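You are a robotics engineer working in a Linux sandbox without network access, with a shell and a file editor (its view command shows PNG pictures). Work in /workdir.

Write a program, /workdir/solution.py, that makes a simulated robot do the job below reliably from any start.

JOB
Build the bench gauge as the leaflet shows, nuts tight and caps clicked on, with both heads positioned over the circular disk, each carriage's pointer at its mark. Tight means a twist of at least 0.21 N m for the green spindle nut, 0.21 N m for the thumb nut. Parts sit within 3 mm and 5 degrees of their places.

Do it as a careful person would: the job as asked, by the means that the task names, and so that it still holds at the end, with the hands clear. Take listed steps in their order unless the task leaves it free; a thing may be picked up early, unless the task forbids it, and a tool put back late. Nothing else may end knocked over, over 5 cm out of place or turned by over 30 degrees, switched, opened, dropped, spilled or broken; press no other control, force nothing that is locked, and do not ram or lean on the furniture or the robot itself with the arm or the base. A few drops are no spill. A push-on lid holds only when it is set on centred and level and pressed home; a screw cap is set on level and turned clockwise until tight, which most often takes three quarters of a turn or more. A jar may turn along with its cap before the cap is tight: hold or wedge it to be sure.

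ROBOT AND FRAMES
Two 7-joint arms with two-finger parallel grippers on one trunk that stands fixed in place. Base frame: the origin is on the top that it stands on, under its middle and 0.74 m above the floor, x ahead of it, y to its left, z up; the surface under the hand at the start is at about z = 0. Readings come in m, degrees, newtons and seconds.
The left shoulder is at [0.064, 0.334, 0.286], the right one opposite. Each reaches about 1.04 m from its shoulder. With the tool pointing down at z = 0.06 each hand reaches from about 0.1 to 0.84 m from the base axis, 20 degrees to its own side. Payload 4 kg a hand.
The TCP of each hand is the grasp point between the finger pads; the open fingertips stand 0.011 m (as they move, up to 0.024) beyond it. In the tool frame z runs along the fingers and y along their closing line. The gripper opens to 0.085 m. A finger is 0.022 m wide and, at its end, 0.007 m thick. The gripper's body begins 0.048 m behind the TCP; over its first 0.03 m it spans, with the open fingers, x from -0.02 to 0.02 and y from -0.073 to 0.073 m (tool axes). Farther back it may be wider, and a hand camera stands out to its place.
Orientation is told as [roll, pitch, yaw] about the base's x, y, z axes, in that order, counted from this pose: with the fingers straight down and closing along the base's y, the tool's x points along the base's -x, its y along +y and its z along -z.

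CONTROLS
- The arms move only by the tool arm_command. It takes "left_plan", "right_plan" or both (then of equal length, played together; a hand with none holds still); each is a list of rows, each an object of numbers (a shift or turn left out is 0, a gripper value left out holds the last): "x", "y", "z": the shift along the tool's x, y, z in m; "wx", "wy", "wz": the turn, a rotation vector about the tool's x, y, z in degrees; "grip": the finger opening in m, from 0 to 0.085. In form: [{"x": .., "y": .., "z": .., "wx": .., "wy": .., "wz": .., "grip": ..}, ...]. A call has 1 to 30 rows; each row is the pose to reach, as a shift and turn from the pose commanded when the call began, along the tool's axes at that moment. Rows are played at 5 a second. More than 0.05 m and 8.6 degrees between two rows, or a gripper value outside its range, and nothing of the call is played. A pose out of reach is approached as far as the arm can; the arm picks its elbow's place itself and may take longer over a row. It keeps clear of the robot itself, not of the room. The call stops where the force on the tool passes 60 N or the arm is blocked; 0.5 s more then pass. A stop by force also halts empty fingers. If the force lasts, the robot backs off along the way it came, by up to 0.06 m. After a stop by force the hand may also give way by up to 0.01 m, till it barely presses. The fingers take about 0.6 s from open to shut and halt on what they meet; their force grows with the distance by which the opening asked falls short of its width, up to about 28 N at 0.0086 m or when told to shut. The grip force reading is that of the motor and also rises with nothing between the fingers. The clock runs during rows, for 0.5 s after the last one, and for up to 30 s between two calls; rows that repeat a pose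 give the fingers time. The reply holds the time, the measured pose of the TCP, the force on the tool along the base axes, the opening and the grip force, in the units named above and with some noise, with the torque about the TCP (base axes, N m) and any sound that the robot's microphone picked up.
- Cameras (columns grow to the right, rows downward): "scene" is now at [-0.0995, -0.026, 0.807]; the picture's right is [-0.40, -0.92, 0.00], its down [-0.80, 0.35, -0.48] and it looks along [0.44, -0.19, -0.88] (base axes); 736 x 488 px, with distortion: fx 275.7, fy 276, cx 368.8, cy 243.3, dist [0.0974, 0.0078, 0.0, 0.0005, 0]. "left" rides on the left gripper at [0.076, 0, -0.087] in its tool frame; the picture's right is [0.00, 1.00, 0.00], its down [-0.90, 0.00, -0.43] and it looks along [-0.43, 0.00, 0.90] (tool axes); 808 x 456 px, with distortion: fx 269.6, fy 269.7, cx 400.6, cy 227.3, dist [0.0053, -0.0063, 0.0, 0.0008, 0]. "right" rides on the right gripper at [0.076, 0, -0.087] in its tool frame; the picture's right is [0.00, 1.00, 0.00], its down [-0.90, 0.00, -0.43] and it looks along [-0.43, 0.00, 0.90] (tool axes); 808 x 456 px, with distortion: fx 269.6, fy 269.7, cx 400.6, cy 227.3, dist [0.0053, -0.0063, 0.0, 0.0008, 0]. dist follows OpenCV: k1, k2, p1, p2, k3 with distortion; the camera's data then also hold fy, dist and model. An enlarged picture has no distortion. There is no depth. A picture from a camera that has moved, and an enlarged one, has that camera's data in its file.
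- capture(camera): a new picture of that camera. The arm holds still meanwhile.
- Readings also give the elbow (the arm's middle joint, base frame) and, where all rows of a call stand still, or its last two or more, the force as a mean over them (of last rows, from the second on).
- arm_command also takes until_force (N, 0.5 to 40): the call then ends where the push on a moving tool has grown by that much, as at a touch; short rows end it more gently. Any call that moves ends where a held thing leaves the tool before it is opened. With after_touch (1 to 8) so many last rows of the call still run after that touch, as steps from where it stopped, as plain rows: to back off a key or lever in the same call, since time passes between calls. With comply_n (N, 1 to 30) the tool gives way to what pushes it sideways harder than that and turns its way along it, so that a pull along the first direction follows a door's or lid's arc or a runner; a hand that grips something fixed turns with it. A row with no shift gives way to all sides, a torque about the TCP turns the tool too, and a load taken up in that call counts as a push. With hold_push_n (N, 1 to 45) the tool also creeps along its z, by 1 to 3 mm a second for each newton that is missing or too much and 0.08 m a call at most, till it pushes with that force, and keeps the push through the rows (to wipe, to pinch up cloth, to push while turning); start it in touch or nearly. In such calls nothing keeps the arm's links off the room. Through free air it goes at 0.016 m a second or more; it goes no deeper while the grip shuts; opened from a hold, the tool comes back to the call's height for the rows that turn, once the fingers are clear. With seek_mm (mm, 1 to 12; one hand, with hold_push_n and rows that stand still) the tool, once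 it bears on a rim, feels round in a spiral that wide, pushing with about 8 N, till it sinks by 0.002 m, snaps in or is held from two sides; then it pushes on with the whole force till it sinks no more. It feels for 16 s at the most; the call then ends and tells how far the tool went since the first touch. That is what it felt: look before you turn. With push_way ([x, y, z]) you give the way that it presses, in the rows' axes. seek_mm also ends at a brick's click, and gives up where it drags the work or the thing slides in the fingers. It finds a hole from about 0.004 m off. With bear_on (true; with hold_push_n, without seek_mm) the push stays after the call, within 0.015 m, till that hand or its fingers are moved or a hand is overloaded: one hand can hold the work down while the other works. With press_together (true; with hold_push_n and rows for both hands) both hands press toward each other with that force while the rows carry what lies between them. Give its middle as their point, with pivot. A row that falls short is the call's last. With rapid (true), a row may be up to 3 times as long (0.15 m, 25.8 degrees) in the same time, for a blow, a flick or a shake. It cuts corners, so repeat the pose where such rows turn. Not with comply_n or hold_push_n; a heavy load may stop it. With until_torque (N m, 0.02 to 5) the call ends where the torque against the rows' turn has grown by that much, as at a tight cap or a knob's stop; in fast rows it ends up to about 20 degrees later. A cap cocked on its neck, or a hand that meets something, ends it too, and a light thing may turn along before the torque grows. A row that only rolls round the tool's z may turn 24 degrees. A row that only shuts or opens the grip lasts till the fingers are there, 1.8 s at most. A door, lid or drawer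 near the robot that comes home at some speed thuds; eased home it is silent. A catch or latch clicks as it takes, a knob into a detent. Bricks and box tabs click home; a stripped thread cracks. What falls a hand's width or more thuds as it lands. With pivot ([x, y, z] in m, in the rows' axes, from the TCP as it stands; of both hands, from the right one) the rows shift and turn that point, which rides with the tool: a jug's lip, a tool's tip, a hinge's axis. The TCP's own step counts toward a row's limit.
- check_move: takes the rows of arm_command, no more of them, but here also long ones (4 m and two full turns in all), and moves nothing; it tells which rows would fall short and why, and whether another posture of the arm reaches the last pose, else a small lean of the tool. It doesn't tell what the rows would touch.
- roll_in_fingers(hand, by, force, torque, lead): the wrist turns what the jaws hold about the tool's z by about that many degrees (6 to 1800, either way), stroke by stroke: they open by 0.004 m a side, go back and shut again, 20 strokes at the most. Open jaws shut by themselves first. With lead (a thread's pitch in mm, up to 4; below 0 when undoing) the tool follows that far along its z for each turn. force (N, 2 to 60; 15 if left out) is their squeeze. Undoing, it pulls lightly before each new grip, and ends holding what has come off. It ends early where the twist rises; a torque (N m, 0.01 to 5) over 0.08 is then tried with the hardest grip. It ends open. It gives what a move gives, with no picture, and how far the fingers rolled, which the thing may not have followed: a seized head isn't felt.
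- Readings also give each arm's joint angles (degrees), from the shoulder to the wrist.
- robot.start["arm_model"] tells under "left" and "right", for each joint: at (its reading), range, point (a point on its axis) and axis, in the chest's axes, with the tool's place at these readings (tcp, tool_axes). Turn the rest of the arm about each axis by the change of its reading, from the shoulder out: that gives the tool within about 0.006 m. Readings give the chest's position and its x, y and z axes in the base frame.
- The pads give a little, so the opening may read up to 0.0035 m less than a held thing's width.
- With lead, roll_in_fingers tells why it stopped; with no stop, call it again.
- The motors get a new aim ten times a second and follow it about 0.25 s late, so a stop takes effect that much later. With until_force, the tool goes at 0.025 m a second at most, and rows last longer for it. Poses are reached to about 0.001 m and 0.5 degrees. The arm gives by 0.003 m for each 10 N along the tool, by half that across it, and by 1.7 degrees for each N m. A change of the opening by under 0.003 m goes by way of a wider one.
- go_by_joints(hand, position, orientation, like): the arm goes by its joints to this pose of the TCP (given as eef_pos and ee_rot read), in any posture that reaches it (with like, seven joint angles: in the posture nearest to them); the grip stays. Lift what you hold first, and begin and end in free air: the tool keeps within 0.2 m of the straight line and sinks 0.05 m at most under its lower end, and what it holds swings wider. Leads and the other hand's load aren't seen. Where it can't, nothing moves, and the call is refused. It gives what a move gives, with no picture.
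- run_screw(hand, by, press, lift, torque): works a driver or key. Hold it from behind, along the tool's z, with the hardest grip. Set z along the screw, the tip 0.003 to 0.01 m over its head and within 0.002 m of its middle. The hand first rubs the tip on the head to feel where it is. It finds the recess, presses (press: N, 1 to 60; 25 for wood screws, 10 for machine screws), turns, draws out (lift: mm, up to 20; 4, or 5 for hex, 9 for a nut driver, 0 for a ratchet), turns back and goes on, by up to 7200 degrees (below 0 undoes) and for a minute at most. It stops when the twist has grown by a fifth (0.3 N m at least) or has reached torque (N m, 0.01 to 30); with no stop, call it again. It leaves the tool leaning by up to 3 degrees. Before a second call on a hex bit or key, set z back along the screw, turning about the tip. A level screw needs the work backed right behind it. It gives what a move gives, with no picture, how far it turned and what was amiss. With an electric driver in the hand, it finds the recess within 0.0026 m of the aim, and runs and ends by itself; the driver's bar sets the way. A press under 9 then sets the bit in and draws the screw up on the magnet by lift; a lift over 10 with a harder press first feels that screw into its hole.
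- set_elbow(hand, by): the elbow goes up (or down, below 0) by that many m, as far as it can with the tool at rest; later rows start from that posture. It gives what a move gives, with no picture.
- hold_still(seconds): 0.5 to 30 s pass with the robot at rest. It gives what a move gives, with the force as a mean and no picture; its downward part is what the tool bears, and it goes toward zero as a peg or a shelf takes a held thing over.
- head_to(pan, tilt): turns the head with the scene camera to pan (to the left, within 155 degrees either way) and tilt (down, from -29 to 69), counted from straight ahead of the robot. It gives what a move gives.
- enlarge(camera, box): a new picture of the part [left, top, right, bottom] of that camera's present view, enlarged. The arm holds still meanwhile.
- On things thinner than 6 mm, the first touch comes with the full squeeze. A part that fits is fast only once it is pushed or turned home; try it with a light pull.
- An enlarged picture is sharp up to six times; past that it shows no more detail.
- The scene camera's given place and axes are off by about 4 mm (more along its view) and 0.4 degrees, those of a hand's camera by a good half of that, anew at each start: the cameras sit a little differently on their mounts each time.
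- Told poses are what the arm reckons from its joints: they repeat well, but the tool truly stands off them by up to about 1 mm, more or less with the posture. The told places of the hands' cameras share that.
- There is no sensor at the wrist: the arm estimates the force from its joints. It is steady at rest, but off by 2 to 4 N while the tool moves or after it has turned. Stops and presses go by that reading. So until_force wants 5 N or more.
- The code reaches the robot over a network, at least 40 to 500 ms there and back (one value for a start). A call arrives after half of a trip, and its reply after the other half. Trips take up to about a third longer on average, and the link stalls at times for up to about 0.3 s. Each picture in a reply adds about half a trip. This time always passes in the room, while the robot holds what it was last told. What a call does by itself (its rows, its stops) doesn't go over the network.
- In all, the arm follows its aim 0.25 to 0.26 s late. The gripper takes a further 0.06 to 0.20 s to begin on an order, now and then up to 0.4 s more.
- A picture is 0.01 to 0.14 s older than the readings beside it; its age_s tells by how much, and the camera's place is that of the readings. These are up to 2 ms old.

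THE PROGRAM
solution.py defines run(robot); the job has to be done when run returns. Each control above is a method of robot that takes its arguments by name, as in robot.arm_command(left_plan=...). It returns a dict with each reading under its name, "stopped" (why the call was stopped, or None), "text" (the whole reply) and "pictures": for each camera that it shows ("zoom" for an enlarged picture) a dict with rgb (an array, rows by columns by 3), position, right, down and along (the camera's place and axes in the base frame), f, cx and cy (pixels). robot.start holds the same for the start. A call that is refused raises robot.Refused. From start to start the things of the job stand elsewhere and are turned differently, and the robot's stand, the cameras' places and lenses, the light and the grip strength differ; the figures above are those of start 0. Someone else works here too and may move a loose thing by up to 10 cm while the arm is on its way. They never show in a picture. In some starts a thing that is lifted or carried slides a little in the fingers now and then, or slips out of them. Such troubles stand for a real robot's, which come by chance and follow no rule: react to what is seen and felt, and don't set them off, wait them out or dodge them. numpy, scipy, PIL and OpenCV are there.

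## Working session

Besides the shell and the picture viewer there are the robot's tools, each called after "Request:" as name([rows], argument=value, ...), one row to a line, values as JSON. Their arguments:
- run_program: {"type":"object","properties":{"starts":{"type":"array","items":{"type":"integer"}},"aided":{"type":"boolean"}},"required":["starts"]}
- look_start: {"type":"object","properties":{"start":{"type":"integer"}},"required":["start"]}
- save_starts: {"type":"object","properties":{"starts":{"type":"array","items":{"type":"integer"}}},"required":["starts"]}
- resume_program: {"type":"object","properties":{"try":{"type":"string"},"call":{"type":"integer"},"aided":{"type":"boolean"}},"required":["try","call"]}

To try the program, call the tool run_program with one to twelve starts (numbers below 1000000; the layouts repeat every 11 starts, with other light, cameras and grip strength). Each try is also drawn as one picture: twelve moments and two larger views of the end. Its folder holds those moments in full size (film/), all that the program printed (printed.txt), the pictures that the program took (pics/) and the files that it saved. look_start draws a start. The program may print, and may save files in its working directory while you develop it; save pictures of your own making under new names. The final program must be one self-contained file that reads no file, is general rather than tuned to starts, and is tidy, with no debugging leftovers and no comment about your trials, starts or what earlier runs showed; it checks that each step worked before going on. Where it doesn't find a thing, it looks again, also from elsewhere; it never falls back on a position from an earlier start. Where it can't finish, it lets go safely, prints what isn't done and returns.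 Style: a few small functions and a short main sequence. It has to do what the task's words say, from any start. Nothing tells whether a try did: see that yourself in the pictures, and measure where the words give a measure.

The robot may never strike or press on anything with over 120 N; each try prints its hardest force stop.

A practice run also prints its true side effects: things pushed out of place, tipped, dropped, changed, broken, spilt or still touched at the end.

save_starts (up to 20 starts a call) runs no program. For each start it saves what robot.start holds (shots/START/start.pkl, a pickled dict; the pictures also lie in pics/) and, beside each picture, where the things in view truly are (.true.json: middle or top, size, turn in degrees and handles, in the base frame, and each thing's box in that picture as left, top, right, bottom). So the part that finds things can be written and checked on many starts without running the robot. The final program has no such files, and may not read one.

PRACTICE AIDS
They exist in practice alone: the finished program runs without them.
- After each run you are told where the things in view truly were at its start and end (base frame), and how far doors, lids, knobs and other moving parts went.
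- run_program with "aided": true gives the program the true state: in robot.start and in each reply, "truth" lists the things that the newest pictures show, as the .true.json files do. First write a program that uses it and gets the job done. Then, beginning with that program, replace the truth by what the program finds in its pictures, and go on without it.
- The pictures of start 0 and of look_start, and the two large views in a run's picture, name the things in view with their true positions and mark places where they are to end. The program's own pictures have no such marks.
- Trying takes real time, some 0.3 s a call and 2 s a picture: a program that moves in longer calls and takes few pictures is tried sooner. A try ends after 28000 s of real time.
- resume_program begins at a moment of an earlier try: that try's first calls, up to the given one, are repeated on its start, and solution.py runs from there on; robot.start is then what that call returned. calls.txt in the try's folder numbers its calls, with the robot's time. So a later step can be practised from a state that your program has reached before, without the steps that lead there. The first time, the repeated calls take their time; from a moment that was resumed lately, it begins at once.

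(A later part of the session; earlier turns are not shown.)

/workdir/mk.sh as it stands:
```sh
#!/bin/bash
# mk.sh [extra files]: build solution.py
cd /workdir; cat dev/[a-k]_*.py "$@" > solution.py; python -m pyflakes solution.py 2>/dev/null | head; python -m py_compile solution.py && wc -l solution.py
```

```bash
cd /workdir && cat dev/e_ways.py dev/f_find.py dev/g_cell.py
```

```text
# ---------------------------------------------------------------- ways through the room

HIGH = 0.30                             # the TCP is clear of everything on the bench from here up


def gaps(pose, opening, room):
    """The room left round each point of the hand, less the margin that it needs."""
    fingers, body = hand_points(round(opening, 3))
    distances = room.distance(pose.of(np.vstack([fingers, body])))
    return distances - np.r_[np.full(len(fingers), 1 * MM), np.full(len(body), 3 * MM)]


def passable(arm, poses, opening, room, margin=0.0, load=None):
    """Whether the arm can run through the poses in one posture, with hand and load clear of the room."""
    dense = [poses[0], *between(poses, 0.012, 10.0)]
    if any(not STRETCH[0] < arm.chain.stretch(pose) < STRETCH[1] for pose in dense):
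        return False
    if load is not None and room.distance(np.array([pose.of(load) for pose in dense])).min() < margin:
        return False
    spare, last = 0.0, dense[0]
    for pose in dense:
        spare -= length(pose.at - last.at) + 0.2 * np.abs(pose.axes - last.axes).sum()
        if spare <= 0:
            spare = gaps(pose, opening, room).min() - margin
        if spare < 0:
            return False
        last = pose
    postures = [arm.chain.posture(pose) for pose in dense[::4] + dense[-1:]]
    return all(angles is not None for angles in postures) and np.abs(np.diff(postures, axis=0)).max() < 90


def strain(arm, pose, angles):
    """A cost for postures near the ends of the arm's reach or of the wrist's roll."""
    return 300 * max(abs(arm.chain.stretch(pose) - 0.47) - 0.15, 0) + 0.12 * max(abs(angles[6]) - 90, 0)


def overhead(arm, pose):
    """A pose high above the given one, moved in or out as far as the arm's reach asks."""
    high = Pose(at_height(pose.at, max(pose.at[2], HIGH)), pose.axes)
    wrist = high.backed(WRIST).at - arm.chain.shoulder
    level = at_height(wrist, 0)
    wanted = np.sqrt(max(np.clip(length(wrist), 0.28, 0.68) ** 2 - wrist[2] ** 2, 0.01))
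    return high + (wanted * unit(level) - level)


def exits(pose):
    """First legs away from a pose, the plainest first: back along the fingers, then perhaps aside."""
    aside = [reach * heading(angle) for reach in (0.025, 0.05) for angle in range(0, 360, 45)]
    return ([[pose, pose.backed(back)] for back in (0, 0.04, 0.08, 0.14)]
            + [[pose, pose.backed(back), pose.backed(back) + shift] for back in (0.007, 0.022, 0.05) for shift in aside])


def ascent(arm, pose, opening, room):
    """A clear way from a pose up to the travelling height, or None."""
    for legs in exits(pose):
        way = legs + [overhead(arm, legs[-1])]
        if passable(arm, way[-2:], opening, room, 3 * MM * (len(legs) > 2)) and passable(arm, legs, opening, room):
            return way
    return None


def sweep(start, goal, twist, bulge):
    """Poses from start to goal that twist about the vertical by so much, on a line bent sideways by bulge."""
    tilt = Rotation.from_matrix(turn(UP, -twist) @ goal.axes @ start.axes.T).as_rotvec(degrees=True)
    across = np.cross(UP, heading(bearing(goal.at - start.at)))
    return [Pose(start.at + s * (goal.at - start.at) + 4 * s * (1 - s) * bulge * across,
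                 turn(UP, s * twist) @ turn(tilt, s) @ start.axes) for s in np.linspace(0, 1, 9)]


def carry_way(arm, start, goal, opening, room, load):
    """A low, clear way for a held thing: up, across and down to the goal; or None."""
    _, _, z, w = Rotation.from_matrix(goal.axes @ start.axes.T).as_quat()
    twist = 2 * np.degrees(np.arctan2(z, w))
    first, last = arm.chain.posture(start, 0), arm.chain.posture(goal, 0)
    by_joints = 0 if first is None or last is None else arm.chain.directions[0, 2] * (last - first)[[0, 6]].sum()
    twist = by_joints + wrap(twist - by_joints)
    lifted = start + 0.005 * UP
    leaves = [legs for legs in exits(lifted) if passable(arm, legs, opening, room, -2 * MM, load)]
    for rise in np.arange(0.01, 0.28, 0.02):
        level = max(lifted.at[2], goal.at[2] - 0.01) + rise
        top = Pose(at_height(goal.at, level), goal.axes)
        if not passable(arm, [top, goal], opening, room, -2 * MM):
            return None
        ways = (legs + [Pose(at_height(legs[-1].at, level), start.axes)] for legs in leaves if legs[-1].at[2] <= level)
        for _, way in zip(range(3), (way for way in ways if passable(arm, way[-2:], opening, room, -2 * MM, load))):
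            for bulge in (0, 0.07, -0.07, 0.15, -0.15):
                across = sweep(way[-1], top, twist, bulge)
                if passable(arm, across[1:], opening, room, 7 * MM, load) and passable(arm, across[:2], opening, room, 0, load):
                    return way + across[1:] + [goal]
    return None


def viewpoints(arm, point, back, room, opening, unlike=()):
    """Ways down to poses from which the camera sees a point, the best first; unlike lists eyes to differ from."""
    options = []
    for yaw, lean in product(range(0, 360, 30), (0, 15, -15, 30, -30, 45, -45)):
        pose = Pose(point, tool(yaw, lean)).backed(back)
        eye = pose.of(CAMERA.at)
        angles = arm.chain.posture(pose)
        if angles is not None and all(angle_between(eye - point, other - point) > 28 for other in unlike):
            travel = np.abs(angles - arm.reading("joint angles")).max()
            options.append((angle_between(eye - point, UP) + 0.4 * abs(lean) + 0.05 * travel + strain(arm, pose, angles), pose))
    for _, pose in sorted(options, key=lambda option: option[0]):
        eye = pose.of(CAMERA.at)
        near = point + 0.012 * np.array([X, -X, Y, -Y]) + 0.03 * unit(eye - point)
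        if not room.hides(near, eye).any() and passable(arm, [pose], opening, room, 10 * MM):
            way = ascent(arm, pose, opening, room)
            if way:
                yield way[::-1]


# ---------------------------------------------------------------- finding things in pictures

SURE = 0.40                             # the least score of a thing that is really there
SLIDES = np.array([[MM, 0, 0, 0, 0, 0], [0, MM, 0, 0, 0, 0]])
RISE = np.array([[0, 0, MM, 0, 0, 0]])
SPIN = np.array([[0, 0, 0, 0, 0, 1.5]])


def in_sight(rows, kind, pose, view, room):
    """Those rows of a thing's outline that the view shows, and their share of all that face the camera."""
    points = pose.of(rows[:, :3])
    facing = ~Room(placed(kind.solids, pose)).hides(points, view.origin)
    free = facing & view.shows(points) & ~(room + view.hand).hides(points, view.origin)
    return rows[free], free.sum() / max(facing.sum(), 1)


def outline_in(view, kind, pose, room):
    return in_sight(kind.outline(pose.inverse().of(view.origin)), kind, pose, view, room)


def fit(kind, pose, views, room, moves):
    """The thing near a pose that suits the views best, scored by its edges, its colour and how much is seen."""
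    for blurs in ((4.0, 2.0), (1.2,)):
        sights = [(view, *outline_in(view, kind, pose, room)) for view in views]
        sights = [sight for sight in sights if sight[2] > 0.2]
        if not sights:
            return Thing(kind, pose, 0.0)
        seeing, outlines, shares = zip(*sights)
        scale = np.mean([view.grain(pose.at) for view in seeing]) / MM
        pose, score = refine(seeing, outlines, pose, moves * scale, pose.of(kind.middle), blurs)
    paint = np.concatenate([view.sample(view.mask(kind.colour), pose.of(in_sight(kind.paint, kind, pose, view, room)[0][:, :3]))
                            for view in seeing])
    coloured = paint.mean() if len(paint) else 0.5
    return Thing(kind, pose, score * min(1, 0.3 + coloured) * min(1, max(shares) / 0.55))


def attitudes(kind, tipped):
    """The poses in which a thing may rest on a level surface at the origin."""
    if not tipped:
        return [Pose(np.zeros(3)).spun(yaw) for yaw in np.arange(0, kind.period or 1, 4)]
    return [Pose(foot * UP, turn(UP, yaw) @ turn(Y, tilt)) for tilt, foot in kind.rests_on
            for yaw in range(0, 1 if tilt == 180 else 360, 10)]


def level_moves(kind, pose):
    return np.vstack([SLIDES, SPIN]) if kind.period or 30 < pose.tilt < 150 else SLIDES


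def match(kind, poses, view, room, half):
    """The best fit among some poses of a thing, each free to slide by half."""
    outlines = [moved(in_sight(kind.outline(p.inverse().of(view.origin)), kind, p, view, room)[0], p) for p in poses]
    usable = [k for k, outline in enumerate(outlines) if len(outline) > max(0.5 * max(map(len, outlines)), 15)]
    if not usable:
        return Thing(kind, poses[0], 0.0)
    (k, shift), = search(view, [outlines[k] for k in usable], poses[usable[0]].of(kind.middle), half)
    pose = poses[usable[k]] + shift
    return fit(kind, pose, [view], room, level_moves(kind, pose))


def match_at(kind, pixel, ground, view, room, tipped=False):
    """The best fit of a thing that rests at the height of ground with its middle seen near a pixel."""
    poses = [pose + (view.on_level(pixel, ground + pose.of(kind.middle)[2]) - pose.of(kind.middle))
             for pose in attitudes(kind, tipped)]
    return match(kind, poses, view, room, 6 * MM + 0.5 * min(kind.radius, 0.025))


def grounds(view, pixel, room):
    """The heights of the level surfaces on which something seen at a pixel may rest."""
    end = view.on_level(pixel, -0.01)
    hit = view.origin + room.reach(view.origin[None], end[None])[0] * (end - view.origin)
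    return [0.0, hit[2]] if hit[2] > 5 * MM and room.distance(hit + 3 * MM * UP) > 2 * MM else [0.0]


def on_bench(point):
    return bool(np.all((point[:2] > BENCH[0]) & (point[:2] < BENCH[1])))


def leads(kind, view, centre, half, ground=0.0):
    """Pixels at which a kind of thing may be: patches of its colour, or else places with the edges of its top."""
    if kind.colour in HUES:
        area = np.prod(np.ptp(kind.paint[:, :2], axis=0)) / view.grain(centre) ** 2
        pixels = [pixel for pixel, size in view.blobs(kind.colour) if 0.03 * area < size < 9 * area]
    else:
        rows = kind.outline(UP)
        top = rows[np.abs(rows[:, 2] - kind.middle[2]) < 0.1 * MM]
        poses = [pose + at_height(centre, ground) for pose in attitudes(kind, False)]
        middle = poses[0].of(kind.middle)
        pixels = [view.pixel(middle + shift)
                  for _, shift in search(view, [moved(top, pose) for pose in poses], middle, half, kind.count + 2)]
    return [pixel for pixel in pixels if on_bench(view.on_level(pixel, ground + kind.middle[2]))]


def sightings(kind, view, room, centre, half):
    """All things of a kind that a view seems to show."""
    found = []
    for pixel in leads(kind, view, centre, half):
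        for ground in grounds(view, pixel, room):
            found.append(match_at(kind, pixel, ground, view, room))
            if kind.rests_on and found[-1].score < 0.6:
                found.append(match_at(kind, pixel, ground, view, room, tipped=True))
    return [thing for thing in found if thing.score > SURE]


def overlap(a, b):
    """Whether two sightings claim the same place."""
    return any(Room(one.solids).distance(other.pose.of(other.kind.skin * 0.8 + 0.2 * other.kind.middle)).min() < -1 * MM
               for one, other in ((a, b), (b, a))) or length(a.middle - b.middle) < 8 * MM


# ---------------------------------------------------------------- the work cell

SURVEY = {"right": [(0.42, -0.30), (0.40, -0.60), (0.17, -0.60), (0.11, -0.38), (0.08, -0.17)],
          "left": [(0.42, 0.06), (0.17, 0.10)]}


class Cell:
    """The two arms and all that is known about the bench."""

    def __init__(self, robot):
        self.arms = {side: Arm(robot, side) for side in ("right", "left")}
        self.gauge = None
        self.things = []
        self.last_seen = {}                 # for each kind, where one of it went missing

    def room(self, without=()):
        """All solids, less those of some things."""
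        stand = placed(STAND + FLANGE.solids, self.gauge) if self.gauge else []
        return Room(SURROUNDINGS + stand + [s for thing in self.things if thing not in without for s in thing.solids])

    def bare(self):
        """The solids of the bench and of the gauge as far as it is built."""
        return self.room([thing for thing in self.things if not thing.fitted])

    def all(self, kind):
        return [thing for thing in self.things if thing.kind is kind]

    def rise(self, arm):
        if arm.pose.at[2] < HIGH - 0.01:
            way = ascent(arm, arm.aim, arm.width, self.room())
            arm.hurry(way[1:] if way else [arm.aim.backed(0.03), overhead(arm, arm.aim.backed(0.03))])

    def park(self, arm):
        if not arm.parked:
            self.rise(arm)
            outward = 50 * np.sign(arm.chain.shoulder[1])
            arm.jump(Pose(at_height(arm.chain.shoulder, 0.38) + 0.36 * heading(outward), tool(outward + 180)))
            arm.parked = True

    def travel(self, arm, way, opening):
        """Bring an empty hand down a way that begins at the travelling height."""
        for other in self.arms.values():
            if other is not arm:
                self.park(other)
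        arm.parked = False
        goal, room = way[-1], self.room()
        near = length(goal.at - arm.aim.at) < 0.35 and length(swing_between(arm.aim.axes, goal.axes)) < 100
        if near and abs(arm.reading("joint angles")[2]) < 20 and passable(arm, [arm.aim, goal], OPEN, room, 12 * MM):
            return arm.hurry([goal], opening)
        self.rise(arm)
        arm.jump(way[0])
        if not arm.reaches(way[1:]):
            raise Mishap(f"the {arm.side} arm cannot come down there")
        arm.hurry(way[1:], opening)

    def view(self, point, back, span, arms=None, unlike=()):
        """A picture of a point, from back above it, by the first of the arms that finds a place to see it from."""
        for arm in arms or sorted(self.arms.values(), key=lambda a: apart(a.chain.shoulder, point) + 0.25 * a.parked):
            ways = viewpoints(arm, point, back, self.bare(), OPEN, unlike)
            for _, way in zip(range(3), (way for way in ways if passable(arm, way, OPEN, self.room()))):
                try:
                    self.travel(arm, way, OPEN)
                    return arm.look(point, span)
                except Mishap as mishap:
                    print(mishap)
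        return None

    def admit(self, found):
        """Take the best sightings as things, as far as any of their kinds are missing."""
        for thing in sorted(found, key=lambda t: -t.score):
            if len(self.all(thing.kind)) < thing.kind.count and not any(overlap(thing, known) for known in self.things):
                self.things.append(thing)

    def lose(self, thing, place):
        self.things.remove(thing)
        self.last_seen[thing.kind] = place

    def missing(self, kinds):
        return [kind for kind in kinds if len(self.all(kind)) < kind.count]


def find_gauge(cell):
    """Place the gauge roughly by its two carriages."""
    found = []
    for point in (vec(0.27, -0.22, 0), vec(0.3, -0.5, 0), vec(0.3, 0.05, 0), vec(0.36, -0.25, 0), vec(0.18, -0.2, 0)):
        view = cell.view(point, 0.38, 0.45, [cell.arms["right"]])
        for kind in CARRIAGES.values() if view else ():
            found += [thing for thing in sightings(kind, view, cell.bare(), point, 0.3)]
        if {thing.kind for thing in found} == set(CARRIAGES.values()):
            cell.admit(found)
            blue, red = (cell.all(CARRIAGES[colour])[0] for colour in ("blue", "red"))
            blue.fitted = red.fitted = True
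            rail = Pose((blue.pose.at + red.pose.at) / 2).spun(bearing(blue.pose.at - red.pose.at) - 90)
            cell.gauge = Pose(rail.of(-RAIL * X), rail.axes)
            return
    raise Failed("the gauge was not found")


def calibration_ways(arm, flange, room):
    """Poses all round the spindle, near and far, leaning toward the arm as far as its reach asks."""
    toward = bearing(flange - arm.chain.shoulder)
    plan = [(90, 0.26, 0, 0), (90, 0.15, 0, 0), (180, 0.15, 0, 0), (180, 0.26, 0, 0.07), (180, 0.24, 18, -0.07),
            (270, 0.26, 0, 0), (270, 0.15, 0, 0)]
    for yaw, back, lean, aside in plan:
        for tip in (0, -10, 10, -20, 20, -30):
            axes = turn(heading(toward + 90), tip) @ tool(toward + yaw, lean)
            pose = Pose(flange + aside * axes[:, 1], axes).backed(back)
            way = passable(arm, [pose], OPEN, room, 10 * MM) and ascent(arm, pose, OPEN, room)
            if way:
                yield way[::-1]
                break


def calibrate(cell, arm):
    """Find the error of an arm's camera mount, and where that arm reckons the spindle, from views of the flange."""
    sights, pose, half = [], cell.gauge, 0.05
    room = Room(SURROUNDINGS + placed(STAND[2:], cell.gauge))
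    for way in calibration_ways(arm, cell.gauge.of(FLANGE.middle), cell.room()):
        cell.travel(arm, way, OPEN)
        view = arm.look(pose.of(FLANGE.middle), 0.07 + 2 * half)
        near = match(FLANGE, [pose], view, room, half)
        flange = fit(FLANGE, near.pose, [view], room + placed(STAND[:2], near.pose), np.vstack([SLIDES, 3 * RISE]))
        if flange.score > SURE:
            sights.append((view.picture, view.pixel(flange.middle), view.grain(flange.middle)))
            pose, half = Pose(at_height(near.pose.at, 0), pose.axes), 0.012

    def misfit(x):
        seen = [(View(picture, x[:6]).pixel(x[6:]) - pixel) * grain / (0.15 * MM) for picture, pixel, grain in sights]
        return np.r_[np.ravel(seen), x[:3] / (2.5 * MM), x[3:6] / 0.0045, (x[8] - FLANGE.height) / (0.5 * MM)]

    if len(sights) < 5:
        raise Failed(f"the {arm.side} camera did not see the spindle often enough")
    result = least_squares(misfit, np.r_[np.zeros(6), pose.of(FLANGE.middle)], x_scale=MM, loss="soft_l1")
    arm.fix = result.x[:6]
    return at_height(result.x[6:], 0)


def survey(cell, side, eyes):
    """Look over one arm's part of the bench, from other places than before; returns what is seen."""
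    found = []
    for place in SURVEY[side]:
        point = vec(*place, 0)
        view = cell.view(point, 0.32, 0.36, [cell.arms[side]], eyes.setdefault(place, []))
        if view:
            eyes[place].append(view.origin)
            for kind in cell.missing((*LOOSE, RACK)):
                found += sightings(kind, view, cell.bare(), point, 0.27)
    return found


def take_stock(cell):
    """Find the gauge, calibrate both cameras on it, and find the parts."""
    find_gauge(cell)
    right, left = cell.arms["right"], cell.arms["left"]
    cell.gauge = Pose(calibrate(cell, right), cell.gauge.axes)
    eyes = {}
    found = survey(cell, "right", eyes)
    left.bias = calibrate(cell, left) - cell.gauge.at
    left.aim = left.aim + -left.bias
    cell.admit(found + survey(cell, "left", eyes))
    for side in ("left", "right") * 2:
        if cell.missing(LOOSE):
            cell.admit(survey(cell, side, eyes))


def hunt(cell, kind):
    """Look for a missing thing: round the place where it was last, and then all over the bench."""
    wanted = len(cell.all(kind)) + 1
    if kind in cell.last_seen:
        above = at_height(cell.last_seen[kind], 0.5)
        place = above - cell.room().reach(above[None], above[None] - 0.6 * UP)[0] * 0.6 * UP
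        eyes = []
        while len(eyes) < 3 and len(cell.all(kind)) < wanted:
            view = cell.view(place, 0.26, 0.28, unlike=eyes)
            if view is None:
                break
            eyes.append(view.origin)
            cell.admit(sightings(kind, view, cell.room(), place, 0.2))
    eyes = {}
    for side in ("right", "left") * 2:
        if len(cell.all(kind)) < wanted:
            cell.admit(survey(cell, side, eyes))
    if len(cell.all(kind)) < wanted:
        raise Failed(f"the {kind.name} was not found")


def measure(cell, thing, views=()):
    """A thing's whole pose, with its height and tilt, from two sides."""
    kind, views, room = thing.kind, list(views), cell.room([thing])
    middle = thing.pose.of(kind.height / 2 * UP)
    while len(views) < 2:
        view = cell.view(middle, 0.13 + kind.height / 2, 0.05 + max(kind.height, 2 * kind.radius),
                         unlike=[v.origin for v in views] or [middle + UP])
        if view is None:
            break
        views.append(view)
    if not views:
        return thing
    tilts = np.c_[np.zeros((2, 3)), thing.pose.axes.T[:2] * 0.08 / max(kind.height, 2 * kind.radius)]
    moves = np.vstack([SLIDES, RISE, tilts, SPIN][:3 + bool(kind.period)])
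    starts = [match(kind, [thing.pose + z * UP], views[0], room, 0.012).pose for z in (0, 0.006, 0.012, -0.006)]
    return max((fit(kind, start, views, room, moves) for start in starts), key=lambda found: found.score)
```

```bash
cd /workdir && cat dev/h_hand.py dev/i_job.py dev/dbg.py
```

```text
# ---------------------------------------------------------------- choosing a grasp

HOVER = 0.08                            # the hand looks at a thing from so far before it grips
LET_GO = 0.008                          # how much the fingers open to let go


@dataclass
class Site:
    """Where a thing belongs; entry is how far above that its foot clears what it goes onto."""
    pose: Pose
    entry: float = 0.0


@dataclass
class Plan:
    arm: Arm
    start: Pose                         # the thing's pose, spun about its axis to suit the grasp
    grasp: Pose                         # the tool in the thing's frame
    opening: float
    skew: Pose                          # the fingers close from so far off that grasp, and bring the thing in line
    site: Site = None
    way: list = None                    # from high up to where the hand looks
    approach: list = None               # from there to the grip

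    @property
    def grip(self):
        return self.start @ self.grasp @ self.skew


def alike(kind, pose):
    """The poses that make no difference to a thing."""
    if 30 < pose.tilt < 150:
        pose = Pose(pose.at, turn(UP, bearing(pose.axes[:, 2])) @ turn(Y, pose.tilt))
        return [pose, pose.spun(180)]
    return [pose.spun(spin) for spin in np.arange(0, 360, kind.period or 15)]


def skews(kind):
    """For tight corners: (offset, extra opening) to close on a low thing from one side, or tipped sideways."""
    pad = (tip_reach(kind.width) - 7 * MM) * UP
    angle = min(np.degrees(np.arcsin((kind.height - 6 * MM) / (kind.width + 12 * MM))), 20)
    return [skew for side in (-1, 1) for skew in ((Pose(side * 0.016 * Y), 0.032),
                                                  (Pose(pad, turn(X, side * angle)) @ Pose(-pad), 0))]


def grasp_of(thing, yaw, lean, tips, spot, skew):
    """The tool's pose in a thing's frame, with the lower corner of the pads on it but clear of its support."""
    kind, axes = thing.kind, tool(yaw, lean)
    point = vec(spot, 0, (tips + 7) * MM)
    pad = vec(-8 * MM * np.sin(np.radians(lean)), 0, tip_reach(kind.width) - 7 * MM)
    grasp = Pose(point - axes @ pad, axes)
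    corners = np.array(list(product((-0.011, 0.011), np.array([-1, 1]) * (kind.width / 2 + 0.011), [tip_reach(kind.width)])))
    start = min(alike(kind, thing.pose), key=lambda pose: (pose @ grasp).axes[2, 2])
    lacking = thing.pose.of(kind.skin)[:, 2].min() + 2 * MM - (start @ grasp @ skew).of(corners)[:, 2].min()
    return grasp + max(lacking, 0) * start.axes[2]


def ease(arm, pose, opening, room):
    """A cost for a pose of the hand, by posture and by how crowded it is there; None if it cannot be taken."""
    if pose.axes[2, 2] > -0.5 or not STRETCH[0] < arm.chain.stretch(pose) < STRETCH[1]:
        return None
    left = gaps(pose, opening, room)
    angles = arm.chain.posture(pose) if left.min() >= 0 else None
    if angles is None:
        return None
    return strain(arm, pose, angles) + 0.03 * abs(angles[6]) + 1.5 * np.exp(-left / (4 * MM)).sum()


def best_few(options):
    return sorted((option for option in options if option[0] is not None), key=lambda option: option[0])[:4]


def plans(cell, thing, sites, straight=False):
    """Ways to take a thing to one of the sites, those with the least lean first."""
    kind, room, emptied = thing.kind, cell.room(), cell.room([thing])
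    yaws = {0: (0,), 120: range(0, 120, 15), 360: (0, 180)}[kind.period]
    plain = [(Pose(np.zeros(3)), 0)]
    skewed = skews(kind) if kind.height < 0.025 and thing.pose.tilt < 30 else []
    rounds = [(0, plain), (15, plain), (30, plain), (0, skewed), (15, skewed), (45, plain), (30, skewed), (55, plain),
              (45, skewed), (75, plain), (90, plain), (110, plain), (135, plain)]
    for size, offsets in rounds[:1] if straight else rounds:
        options = []
        for arm, lean, yaw, tips, spot, (skew, extra) in product(cell.arms.values(), {size, -size}, yaws, kind.tips,
                                                                 kind.spots, offsets):
            grasp = grasp_of(thing, yaw, lean, tips, spot, skew)
            ways = (Plan(arm, pose, grasp, kind.width + spare + extra, skew)
                    for pose, spare in product(alike(kind, thing.pose), (0.014, 0.007)))
            picks = best_few((ease(arm, plan.grip, plan.opening, room), plan) for plan in ways if plan.opening <= OPEN)
            places = picks and best_few((ease(arm, pose @ grasp, kind.width + LET_GO, emptied), Site(pose, site.entry))
                                        for site in sites for pose in alike(kind, site.pose))
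            habit = 6 * kind.tips.index(tips) + 6 * kind.spots.index(spot) + 4 * arm.parked
            options += [(habit + cost + 8 * (plan.opening - extra < kind.width + 0.01), plan, places)
                        for cost, plan in picks if places]
        for _, plan, places in sorted(options, key=lambda option: option[0] + option[2][0][0])[:16]:
            if lead_in(plan, kind, room):
                plan.site = next((site for _, site in places if can_deliver(plan, site, kind, emptied)), None)
                if plan.site:
                    yield plan


def above(site, grasp):
    return site.pose @ grasp + (site.entry + 0.01) * UP


def lead_in(plan, kind, room):
    """Find the way down to a grip, with a place on it from which the camera sees the thing."""
    arm, grip, top = plan.arm, plan.grip, plan.start.of(kind.paint[:, :3] * 0.9 + 0.004 * UP)
    others = Room([solid for solid in room.solids if length(solid.pose.at - plan.start.of(kind.middle)) > kind.radius])
    rising = ascent(arm, grip.backed(HOVER), plan.opening, room) if passable(arm, [grip, grip.backed(HOVER)], plan.opening, room) else None
    rising = [grip, *rising] if rising else ascent(arm, grip, plan.opening, room)
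    dense = [grip, *between(rising, 0.01, 10)] if rising else []
    for k, pose in enumerate(dense):
        if HOVER - 0.005 < length(pose.at - grip.at) < 0.2 and others.hides(top, pose.of(CAMERA.at)).mean() < 0.15:
            passed = [p for p in rising if any(length(p.at - q.at) < 1e-6 for q in dense[:k])]
            plan.way, plan.approach = rising[len(passed):][::-1] + [pose], passed[::-1]
            return True
    return False


def can_deliver(plan, site, kind, room):
    arm, end = plan.arm, site.pose @ plan.grasp
    return (passable(arm, [above(site, plan.grasp), end, end.backed(HOVER)], kind.width + LET_GO, room)
            and carry_way(arm, plan.grip, above(site, plan.grasp), kind.width, room, plan.grasp.inverse().of(kind.skin)))


def free_sites(cell, thing, near, tilt=0):
    """Clear places on the bench where a thing can be put down and gripped from straight above."""
    kind, room, right = thing.kind, cell.room([thing]), cell.arms["right"]
    points = [vec(x, y, 0) for x in np.arange(0.22, 0.485 - kind.radius, 0.02) for y in np.arange(-0.74, 0.3, 0.02)]
    points = [p for p in points if 0.29 < right.chain.stretch(Pose(p + 0.03 * UP, DOWN)) < 0.66
              and Room(room.solids[1:]).distance(p + np.outer((0.005, 0.08, 0.15), UP)).min() > kind.radius + 0.045]
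    foot = dict(kind.rests_on)[tilt] + 3.5 * MM if tilt else 0
    return [Site(Pose(p + foot * UP, turn(UP, yaw) @ turn(Y, tilt)), 0.002) for p in sorted(points, key=lambda p: apart(p, near))[:12:4]
            for yaw in (range(0, 360, 45) if tilt or kind.period == 360 else (0,))]


# ---------------------------------------------------------------- taking and placing

class Load:
    """A thing in the fingers."""

    def __init__(self, cell, arm, thing, grasp):
        self.cell, self.arm, self.thing, self.kind, self.grasp = cell, arm, thing, thing.kind, grasp

    @property
    def pose(self):
        return self.arm.pose @ self.grasp.inverse()

    @property
    def held(self):
        return abs(self.arm.width - self.kind.width + 1.5 * MM) < 4 * MM

    def check(self):
        """Look whether the thing has slid in the fingers, and reckon with where it is now."""
        arm, kind, expected = self.arm, self.kind, self.pose
        pivot = arm.pose.of(vec(0, 0, tip_reach(kind.width) - 7 * MM))
        view = arm.look(expected.of(kind.height / 2 * UP), 0.035 + max(kind.height, 2 * kind.radius))
        room, (x, y, z) = Room(SURROUNDINGS), arm.pose.axes.T
        outline = outline_in(view, kind, expected, room)[0]
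        guesses = [Pose(pivot + (dx * x + dz * z) * MM, turn(y, pitch)) @ (expected + -pivot)
                   for dx, dz, pitch in product(range(-9, 10, 2), range(-5, 12, 2), range(-20, 21, 4))]
        guesses.sort(key=lambda pose: -agreement(view, moved(outline, pose), 6.0))
        moves = np.array([[*x * MM, 0, 0, 0], [*z * MM, 0, 0, 0], [0, 0, 0, *y * 0.08 / max(kind.height, 2 * kind.radius)]])
        stayed = fit(kind, expected, [view], room, moves[:1])
        slid = max((fit(kind, pose, [view], room, moves) for pose in [expected, *guesses[:4]]), key=lambda t: t.score)
        log('inhand', kind.name, [(round(t.score, 2), np.round((t.pose.at - expected.at) @ arm.pose.axes / MM, 1), round(swing_between(expected.axes, t.pose.axes) @ (y @ expected.axes), 1)) for t in (stayed, slid)])
        found = slid if slid.score > stayed.score + 0.12 else stayed
        if found.score > SURE and (found is slid or length(found.pose.at - expected.at) > 0.7 * MM):
            self.grasp = found.pose.inverse() @ arm.pose

    def carry(self, site):
        """Bring the thing above a site, ready to go down."""
        arm, goal = self.arm, above(site, self.grasp)
        way = carry_way(arm, arm.aim, goal, self.kind.width, self.cell.room([self.thing]), self.grasp.inverse().of(self.kind.skin))
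        if way is None:
            raise Mishap(f"there is no way to carry the {self.kind.name}")
        arm.go(way, step=0.035)

    def short(self, site):
        return self.pose.at[2] - site.pose.at[2]

    def lower(self, site, force=7):
        """Line the thing up over a site and lower it till it bears."""
        arm, end = self.arm, site.pose @ self.grasp
        arm.go([end + (site.entry + 3 * MM) * UP], step=0.01, swing=4.0)
        arm.settle(end + (site.entry + 3 * MM) * UP)
        arm.follow([end + -2 * MM * UP], step=0.005, until_force=force)
        if not self.held:
            raise Mishap(f"the {self.kind.name} left the fingers")

    def feel(self, force=12):
        """Feel for the way in where the thing bears on a rim, and push it on."""
        self.arm.play([{}] * 3, hold_push_n=force, seek_mm=4, push_way=(-self.arm.pose.axes[2]).tolist())
        self.arm.reaim()

    def release(self):
        """Let go and draw back to where the camera sees the thing."""
        arm, self.thing.pose = self.arm, self.pose
        arm.grip(self.kind.width + LET_GO)
        arm.reaim()
        arm.go([arm.aim.backed(0.025)], step=0.013)
        arm.go([arm.aim.backed(HOVER - 0.025)] * 2)


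def close_look(cell, arm, thing):
    """A thing found anew near where it is thought to be, from where the hand is."""
    kind = thing.kind
    view = arm.look(thing.pose.of(kind.height / 2 * UP), 0.04 + max(kind.height, 2 * kind.radius))
    return match(kind, [thing.pose], view, cell.room([thing]), 0.008), view


def take(cell, thing, options):
    """Grip a thing by the first plan that the arm can follow; returns the load and its site, or None."""
    kind = thing.kind
    for _, plan in zip(range(6), options):
        try:
            cell.travel(plan.arm, plan.way, plan.opening)
            if plan.arm.reaches(plan.approach):
                break
        except Mishap as mishap:
            print(mishap)
    else:
        return None
    arm, thing.pose = plan.arm, plan.start
    found, _ = close_look(cell, arm, thing)
    log('take', show(found), 'was', show(thing), arm.side, 'lean', round(180 - plan.grasp.tilt), plan.opening)
    if found.score < SURE:
        cell.lose(thing, thing.pose.at)
        raise Mishap(f"the {kind.name} is not where it was")
    change, thing.pose = found.pose @ plan.start.inverse(), found.pose
    *approach, grip = [change @ pose for pose in plan.approach]
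    if apart(grip.at, plan.grip.at) > 1.5 * MM and not passable(arm, [arm.aim, *approach, grip], plan.opening, cell.room(), -1 * MM):
        raise Mishap(f"the {kind.name} needs another grasp")
    approach = approach if approach and length(approach[-1].at - grip.at) < 0.025 else approach + [grip.backed(0.022)]
    arm.go(approach, step=0.02)
    blocked = arm.follow([grip], step=0.006, until_force=10)
    if not blocked:
        arm.settle(grip)
        arm.grip(0)
    grasp = thing.pose.inverse() @ arm.pose @ plan.skew.inverse()
    load = Load(cell, arm, thing, grasp + (grasp.axes[:, 1] @ (plan.grasp.at - grasp.at)) * grasp.axes[:, 1])
    if blocked or not load.held:
        arm.grip(plan.opening)
        arm.follow([*approach[::-1], plan.way[-1]], step=0.02)
        cell.lose(thing, thing.pose.at)
        raise Mishap(f"the fingers did not get the {kind.name}")
    return load, plan.site


def put_down(load, site):
    load.carry(site)
    load.check()
    load.lower(site, force=6)
    load.release()
    load.thing.pose = Pose(at_height(load.thing.pose.at, site.pose.at[2]), site.pose.axes)


def get_rid_of(load):
    """After a mishap: put a thing that is still held down on the bench, or note that it is lost."""
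    cell, arm, thing = load.cell, load.arm, load.thing
    for site in free_sites(cell, thing, arm.pose.at) if load.held else ():
        options = [(ease(arm, pose @ load.grasp, load.kind.width + LET_GO, cell.room([thing])), pose)
                   for pose in alike(load.kind, site.pose)]
        for _, pose in best_few(options)[:2]:
            try:
                return put_down(load, Site(pose, site.entry)) if load.held else None
            except Mishap as mishap:
                print(mishap)
    if load.held:
        raise Failed(f"the {load.kind.name} could not be put down")
    cell.lose(thing, arm.pose.at)
    arm.grip(min(load.kind.width + LET_GO, OPEN))


def loose(cell, kind):
    """A thing of a kind that is not fitted yet, with its pose known well enough to plan a grasp."""
    if all(thing.fitted for thing in cell.all(kind)):
        hunt(cell, kind)
    thing = max((thing for thing in cell.all(kind) if not thing.fitted), key=lambda thing: thing.pose.at[0])
    if kind.height > 0.05 or thing.pose.tilt > 30 or thing.pose.at[2] > 5 * MM:
        found = measure(cell, thing)
        log('measured', show(found), 'was', show(thing))
        if found.score < SURE:
            cell.lose(thing, thing.pose.at)
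            raise Mishap(f"the {kind.name} is not where it was")
        thing.pose = found.pose
    return thing


def fetch(cell, kind, site):
    """Take a thing of a kind in a grasp that suits the site, after putting it elsewhere if no grasp does."""
    for _ in range(4):
        thing = loose(cell, kind)
        taken = take(cell, thing, plans(cell, thing, [site], kind.straight))
        if taken:
            return taken
        for tilt in (0, *dict(kind.rests_on[:1])):
            taken = taken or take(cell, thing, plans(cell, thing, free_sites(cell, thing, thing.pose.at, tilt)))
        if not taken:
            break
        try:
            put_down(*taken)
        except Mishap:
            get_rid_of(taken[0])
            raise
    raise Mishap(f"no grasp was found for the {kind.name}")


# ---------------------------------------------------------------- the steps of the leaflet

PITCH = 1.25                            # of the studs' thread, in mm
TIGHT = 0.32                            # N m; the job asks for 0.21


def slide_on(load, site):
    """Lower a thing till it is home, feeling for the way in where it stops short."""
    load.lower(site)
    for _ in range(2):
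        if load.short(site) > 1.5 * MM:
            load.feel()
    log('short', load.kind.name, load.short(site) / MM, (load.pose.at - site.pose.at) / MM)
    if load.short(site) > max(site.entry - 4 * MM, 1.5 * MM):
        load.arm.go([above(site, load.grasp)], step=0.01)
        raise Mishap(f"the {load.kind.name} did not go on")


def screw_on(load, site):
    """Set a nut on its stud and turn it till it is tight."""
    arm = load.arm
    if np.hypot(*load.grasp.inverse().at[:2]) > 1.2 * MM or load.grasp.tilt < 177:
        raise Mishap(f"the {load.kind.name} sits askew in the fingers")
    load.lower(site, force=6)
    log('short', load.kind.name, load.short(site) / MM)
    for _ in range(6):
        reply = arm.call("roll_in_fingers", hand=arm.side, by=1800, force=15, torque=TIGHT, lead=PITCH)
        if "twist at the wrist rose" in reply["text"] or load.short(site) < -2 * MM:
            break
    arm.reaim()
    log('short', load.kind.name, load.short(site) / MM)


def click_on(load, site):
    """Set a cap on its pin and press it till it clicks."""
    arm = load.arm
    load.lower(site, force=6)
    log('short', load.kind.name, load.short(site) / MM)
    if load.short(site) > 6 * MM:
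        load.feel(8)
    arm.follow([arm.aim + -(load.short(site) + 0.012) * UP], step=0.002, until_force=30)
    log('short', load.kind.name, load.short(site) / MM)


def confirm(cell, arm, thing, site):
    """Look whether a thing that was let go of sits in its place; a second view settles any doubt."""
    thing.pose = site.pose
    found, view = close_look(cell, arm, thing)
    log('confirm', show(found), (found.pose.at - site.pose.at) / MM)
    if found.score < SURE or apart(found.pose.at, site.pose.at) > 1.5 * MM:
        found = measure(cell, thing, [view])
        log('confirm2', show(found), (found.pose.at - site.pose.at) / MM)
    if found.score < SURE:
        cell.lose(thing, site.pose.at)
        raise Mishap(f"the {thing.kind.name} did not stay in its place")
    thing.pose = found.pose
    if length(found.pose.at - site.pose.at) > 2.7 * MM or found.pose.tilt > 4.5:
        raise Mishap(f"the {thing.kind.name} does not sit right")
    thing.fitted = True


def fit_part(cell, kind, site, fasten=slide_on):
    """Fetch a part, fit it and check it; tries again after a mishap."""
    for _ in range(7):
        load = None
        try:
            load, goal = fetch(cell, kind, site)
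            load.carry(goal)
            load.check()
            fasten(load, goal)
            load.release()
            arm, thing, load = load.arm, load.thing, None
            confirm(cell, arm, thing, goal)
            return thing
        except Mishap as mishap:
            print(mishap)
            if load:
                get_rid_of(load)
    raise Failed(f"the {kind.name} could not be fitted")


def pointer_error(cell, colour):
    """How far a carriage has to go along the rail to its mark; notes where the carriage is."""
    carriage, = cell.all(CARRIAGES[colour])
    rail = Pose(cell.gauge.of(vec(RAIL, 0.04 * SIDES[colour], 0)), cell.gauge.axes)
    eyes = []
    for _ in range(3):
        point = (rail.of(vec(-0.05, 0, 0.15)) + carriage.pose.of(vec(0, 0, 0.15))) / 2
        view = cell.view(point + 0.03 * UP, 0.09, 0.12 + apart(rail.at, carriage.pose.at), unlike=eyes)
        if view is None:
            break
        eyes.append(view.origin)
        room = cell.room([carriage])
        mark = match(MARKS[colour], [rail], view, room, 0.03)
        found = match(carriage.kind, [Pose(carriage.pose.at, rail.axes)], view, room, 0.01)
        found = fit(carriage.kind, Pose(found.pose.at, rail.axes), [view], room, SLIDES)
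        log('pointer', show(mark), show(found))
        if min(mark.score, found.score) > SURE:
            carriage.pose = found.pose
            return (mark.pose.at - found.pose.at) @ rail.axes[:, 1]
    raise Failed(f"the {colour} carriage and its mark were not seen")


def push_carriage(cell, carriage, distance):
    """Grip a carriage by its sides and slide it along the rail."""
    kind, room, shift = carriage.kind, cell.room([carriage]), distance * cell.gauge.axes[:, 1]
    opening = kind.width + 0.012
    for arm, yaw in product(cell.arms.values(), (180, 0)):
        grip = carriage.pose @ Pose(vec(0.022, 0, kind.tips[0] * MM + tip_reach(kind.width)), tool(yaw))
        way = ascent(arm, grip.backed(0.05), opening, room)
        if way and passable(arm, [grip.backed(0.05), grip, grip + shift, (grip + shift).backed(0.05)], opening, room):
            break
    else:
        raise Failed(f"the {kind.name} is out of reach")
    cell.travel(arm, way[::-1], opening)
    arm.go([grip], step=0.008, until_force=10)
    arm.settle(grip)
    arm.grip(0)
    arm.follow([grip + shift], step=0.008, until_force=25)
    lag = ((grip + shift).at - arm.pose.at) @ unit(shift)
    if 0.3 * MM < lag < 4 * MM:
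        arm.play([arm.row(arm.aim + lag * unit(shift))])
    carriage.pose = carriage.pose + (arm.pose.at - grip.at) @ unit(shift) * unit(shift)
    arm.grip(opening)
    arm.reaim()
    arm.go([arm.aim.backed(0.06)], step=0.03)


def set_carriage(cell, colour, tolerance=0.9 * MM):
    carriage, = cell.all(CARRIAGES[colour])
    for _ in range(5):
        error = pointer_error(cell, colour)
        if abs(error) < tolerance:
            return carriage
        try:
            push_carriage(cell, carriage, error)
        except Mishap as mishap:
            print(mishap)
        tolerance += 0.2 * MM
    raise Failed(f"the {colour} carriage's pointer is not at its mark")


def on(pose, x, y, z, entry, spin=0):
    """A level site at a place, given in mm, in the frame of a pose."""
    return Site(Pose(pose.of(vec(x, y, z) * MM)).spun(bearing(pose.axes[:, 0]) + spin), entry * MM)


def build(cell):
    """The leaflet's steps in their order; yields the name of each before it is done."""
    take_stock(cell)
    gauge = cell.gauge
    yield "spacer ring"
    fit_part(cell, RING, on(gauge, 0, 0, 40, 78))
    yield "turntable"
    turntable = fit_part(cell, TURNTABLE, on(gauge, 0, 0, 50, 68, spin=180))
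    yield "disk rests"
    for pin in PINS:
        fit_part(cell, REST, on(turntable.pose, *pin, 10, 9))
    yield "disk"
    fit_part(cell, DISK, on(gauge, 0, 0, 78, 40))
    yield "clamp collar"
    fit_part(cell, COLLAR, on(gauge, 0, 0, 98, 20))
    yield "spindle nut"
    fit_part(cell, GREEN_NUT, on(gauge, 0, 0, 108, 10), screw_on)
    yield "carriages"
    carriages = [set_carriage(cell, colour) for colour in SIDES]
    yield "brackets"
    brackets = [fit_part(cell, BRACKET, on(carriage.pose, 34.7, 0, 155, 20)) for carriage in carriages]
    yield "thumb nuts"
    for bracket in brackets:
        fit_part(cell, THUMB_NUT, on(bracket.pose, -34.7, 0, 12, 10), screw_on)
    yield "heads"
    heads = [fit_part(cell, kind, on(bracket.pose, 40.8, 0, -50, 62))
             for kind, bracket in zip((SENSOR_HEAD, ARM_HEAD), brackets)]
    yield "caps"
    for kind, head in zip((FILTER_CAP, LAMP_CAP), heads):
        fit_part(cell, kind, on(head.pose, 0, 0, head.kind.height / MM - 10, 10), click_on)
    yield "last check of the pointers"
    for colour in SIDES:
        set_carriage(cell, colour, 1.8 * MM)


def run(robot):
    cell, step = Cell(robot), "finding the parts"
    try:
        for step in build(cell):
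            log('=====', step, cell.arms['right'].reply['t'], round(time.time() - T0))
            if step == 'spacer ring': [log(show(t)) for t in cell.things]
        print("The gauge is built.")
    except (Failed, Mishap, robot.Refused) as trouble:
        print(f"Not done: {step} and all that follows, because {trouble}.")
    except Exception: traceback.print_exc(file=LOG); print('EXC')
    for arm in cell.arms.values():
        cell.park(arm)


import pickle, time, traceback
np.set_printoptions(precision=4, suppress=True, linewidth=200)
N=[0]; T0=time.time()
_look=Arm.look
def look(self,point,span):
    v=_look(self,point,span); N[0]+=1
    pickle.dump((v.picture,self.fix,self.bias,[(s.pose.at,s.pose.axes,s.half,s.round) for s in v.hand],point,(self.pose.at,self.pose.axes),self.reply.get('truth')),open(f'v{N[0]:03d}.pkl','wb'))
    return v
Arm.look=look
LOG=open('log.txt','w')
def log(*a): print(*a,file=LOG,flush=True)
_call=Arm.call
NC=[0]
def call(self,control,**a):
    NC[0]+=1
    try: r=_call(self,control,**a)
    except Exception as e:
        log(NC[0],self.side,control,'REFUSED',e); raise
    s=self.side
    if control=='enlarge': log(NC[0],s[0],'look',N[0]+1)
    elif control=='check_move': log(NC[0],s[0],'check',r['text'][:200])
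    else:
        extra=[l for l in r['text'].split('\n') if not l.startswith(('t:','left_','right_','chest','head pan')) and 'joints allow' not in l]
        log(NC[0],s[0],control[:5],{k:v for k,v in a.items() if k in('until_force','hold_push_n','seek_mm','by')} or '','t',r['t'],np.round(self.pose.at*1000,1),r[s+'_ee_rot'],'F',r[s+'_wrist_force'],'w',r[s+'_grip_width'],'j3',r[s+'_joint angles'][2],r['stopped'] or '',extra or '')
    return r
Arm.call=call
_print=print
def print(*a,**k):
    _print(*a,**k)
    if 'file' not in k: log('##',*a)
def show(t): return f'{t.kind.name} {np.round(t.pose.at*1000,1)} yaw {bearing(t.pose.axes[:,0]):.1f} tilt {t.pose.tilt:.1f} s {t.score:.2f}'
_ls=least_squares
def least_squares(f,x,**k):
    r=_ls(f,x,**k); log('calib',r.x*1000,np.round(r.fun[:-7]*0.15,2)); return r
```

```bash
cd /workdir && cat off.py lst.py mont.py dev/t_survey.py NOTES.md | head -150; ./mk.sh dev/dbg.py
```

```text
import pickle,glob,sys,time,json
src=''.join(open(f).read() for f in sorted(glob.glob('/workdir/dev/[a-k]_*.py')))
exec(src)
np.set_printoptions(precision=4, suppress=True, linewidth=200)
def load(f,fix=None):
    p=pickle.load(open(f,'rb'))
    if isinstance(p,dict): p=(p,None)
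    if len(p)==2: return View(p[0],fix if fix is not None else (p[1] if p[1] is not None else np.zeros(6)))
    return View(p[0],p[1] if fix is None else fix,p[2],[Solid(Pose(a,b),h,r) for a,b,h,r in p[3]])
def draw(v,outline,img=None,col=(255,0,255)):
    im=cv2.convertScaleAbs(v.rgb[:,:,::-1].copy(),alpha=min(2.5,235/np.percentile(v.rgb,99))) if img is None else img
    for u in v.pixel(outline[:,:3]):
        if np.abs(u).max()<2000: cv2.circle(im,(int(u[0]*16),int(u[1]*16)),16,col,-1,cv2.LINE_AA,4)
    return im
from mont import mont
import json,sys
for s in range(int(sys.argv[1]),int(sys.argv[2])):
    th={}
    allt=[]
    for c in ['scene','right','left']:
        for t in json.load(open(f'shots/{s}/pics/000_{c}.true.json'))['things']:
            k=(t['name'],tuple(t['centre']))
            if k not in th: th[k]=t
    print('== start',s)
    for k,t in sorted(th.items()):
        print('  ',t['name'],t['centre'],t.get('size'),t.get('yaw'),t.get('tilt'),{a:b for a,b in t.items() if a not in('name','centre','size','yaw','tilt','box','foot_top_z')} or '')
import sys,cv2,numpy as np
def mont(files,out,cols=2,scale=1.0,gain=True):
    ims=[]
    for f in files:
        im=cv2.imread(f) if isinstance(f,str) else f
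        if gain: im=cv2.convertScaleAbs(im,alpha=min(2.2,235/max(1,np.percentile(im,99))))
        c=np.zeros((456,808,3),np.uint8); 
        if im.shape[0]>456 or im.shape[1]>808:
            s=min(456/im.shape[0],808/im.shape[1]); im=cv2.resize(im,None,fx=s,fy=s,interpolation=cv2.INTER_AREA)
        c[:im.shape[0],:im.shape[1]]=im[:456,:808]
        if scale!=1: c=cv2.resize(c,None,fx=scale,fy=scale,interpolation=cv2.INTER_AREA)
        if isinstance(f,str): cv2.putText(c,f.split('/')[-1][:-4],(3,14),0,0.5,(0,255,255),1)
        ims.append(c)
    while len(ims)%cols: ims.append(ims[0]*0)
    cv2.imwrite(out,np.vstack([np.hstack(ims[i:i+cols]) for i in range(0,len(ims),cols)]))
if __name__=='__main__':
    mont(sys.argv[3:],'view/m.png',int(sys.argv[1]),float(sys.argv[2]))


def run(robot):
    cell=Cell(robot)
    try: take_stock(cell)
    except Exception: traceback.print_exc(file=LOG); print('EXC')
    for t in cell.things: log(show(t))
    print([k.name for k in cell.missing((*LOOSE,RACK))], cell.arms['left'].reply['t'], time.time()-T0)
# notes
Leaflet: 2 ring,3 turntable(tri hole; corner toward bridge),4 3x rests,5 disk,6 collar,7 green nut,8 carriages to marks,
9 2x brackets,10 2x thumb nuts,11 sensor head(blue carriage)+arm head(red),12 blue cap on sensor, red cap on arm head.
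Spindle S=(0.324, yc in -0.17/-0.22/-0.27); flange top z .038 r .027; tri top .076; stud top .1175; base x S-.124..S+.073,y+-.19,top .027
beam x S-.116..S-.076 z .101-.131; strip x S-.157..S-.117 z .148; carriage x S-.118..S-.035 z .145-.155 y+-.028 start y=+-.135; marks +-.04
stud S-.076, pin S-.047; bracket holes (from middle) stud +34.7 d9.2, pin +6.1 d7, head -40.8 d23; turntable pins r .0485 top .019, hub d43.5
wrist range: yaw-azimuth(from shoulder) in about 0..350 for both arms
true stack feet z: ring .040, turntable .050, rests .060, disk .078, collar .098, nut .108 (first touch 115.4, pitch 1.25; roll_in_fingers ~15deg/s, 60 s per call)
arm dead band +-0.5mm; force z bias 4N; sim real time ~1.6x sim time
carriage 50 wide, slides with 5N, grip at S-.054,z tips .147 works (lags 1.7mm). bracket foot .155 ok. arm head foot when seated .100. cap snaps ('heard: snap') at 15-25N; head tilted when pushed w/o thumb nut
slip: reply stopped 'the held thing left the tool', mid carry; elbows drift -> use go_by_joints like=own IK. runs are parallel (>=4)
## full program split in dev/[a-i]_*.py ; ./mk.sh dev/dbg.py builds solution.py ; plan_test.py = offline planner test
1600 solution.py
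```

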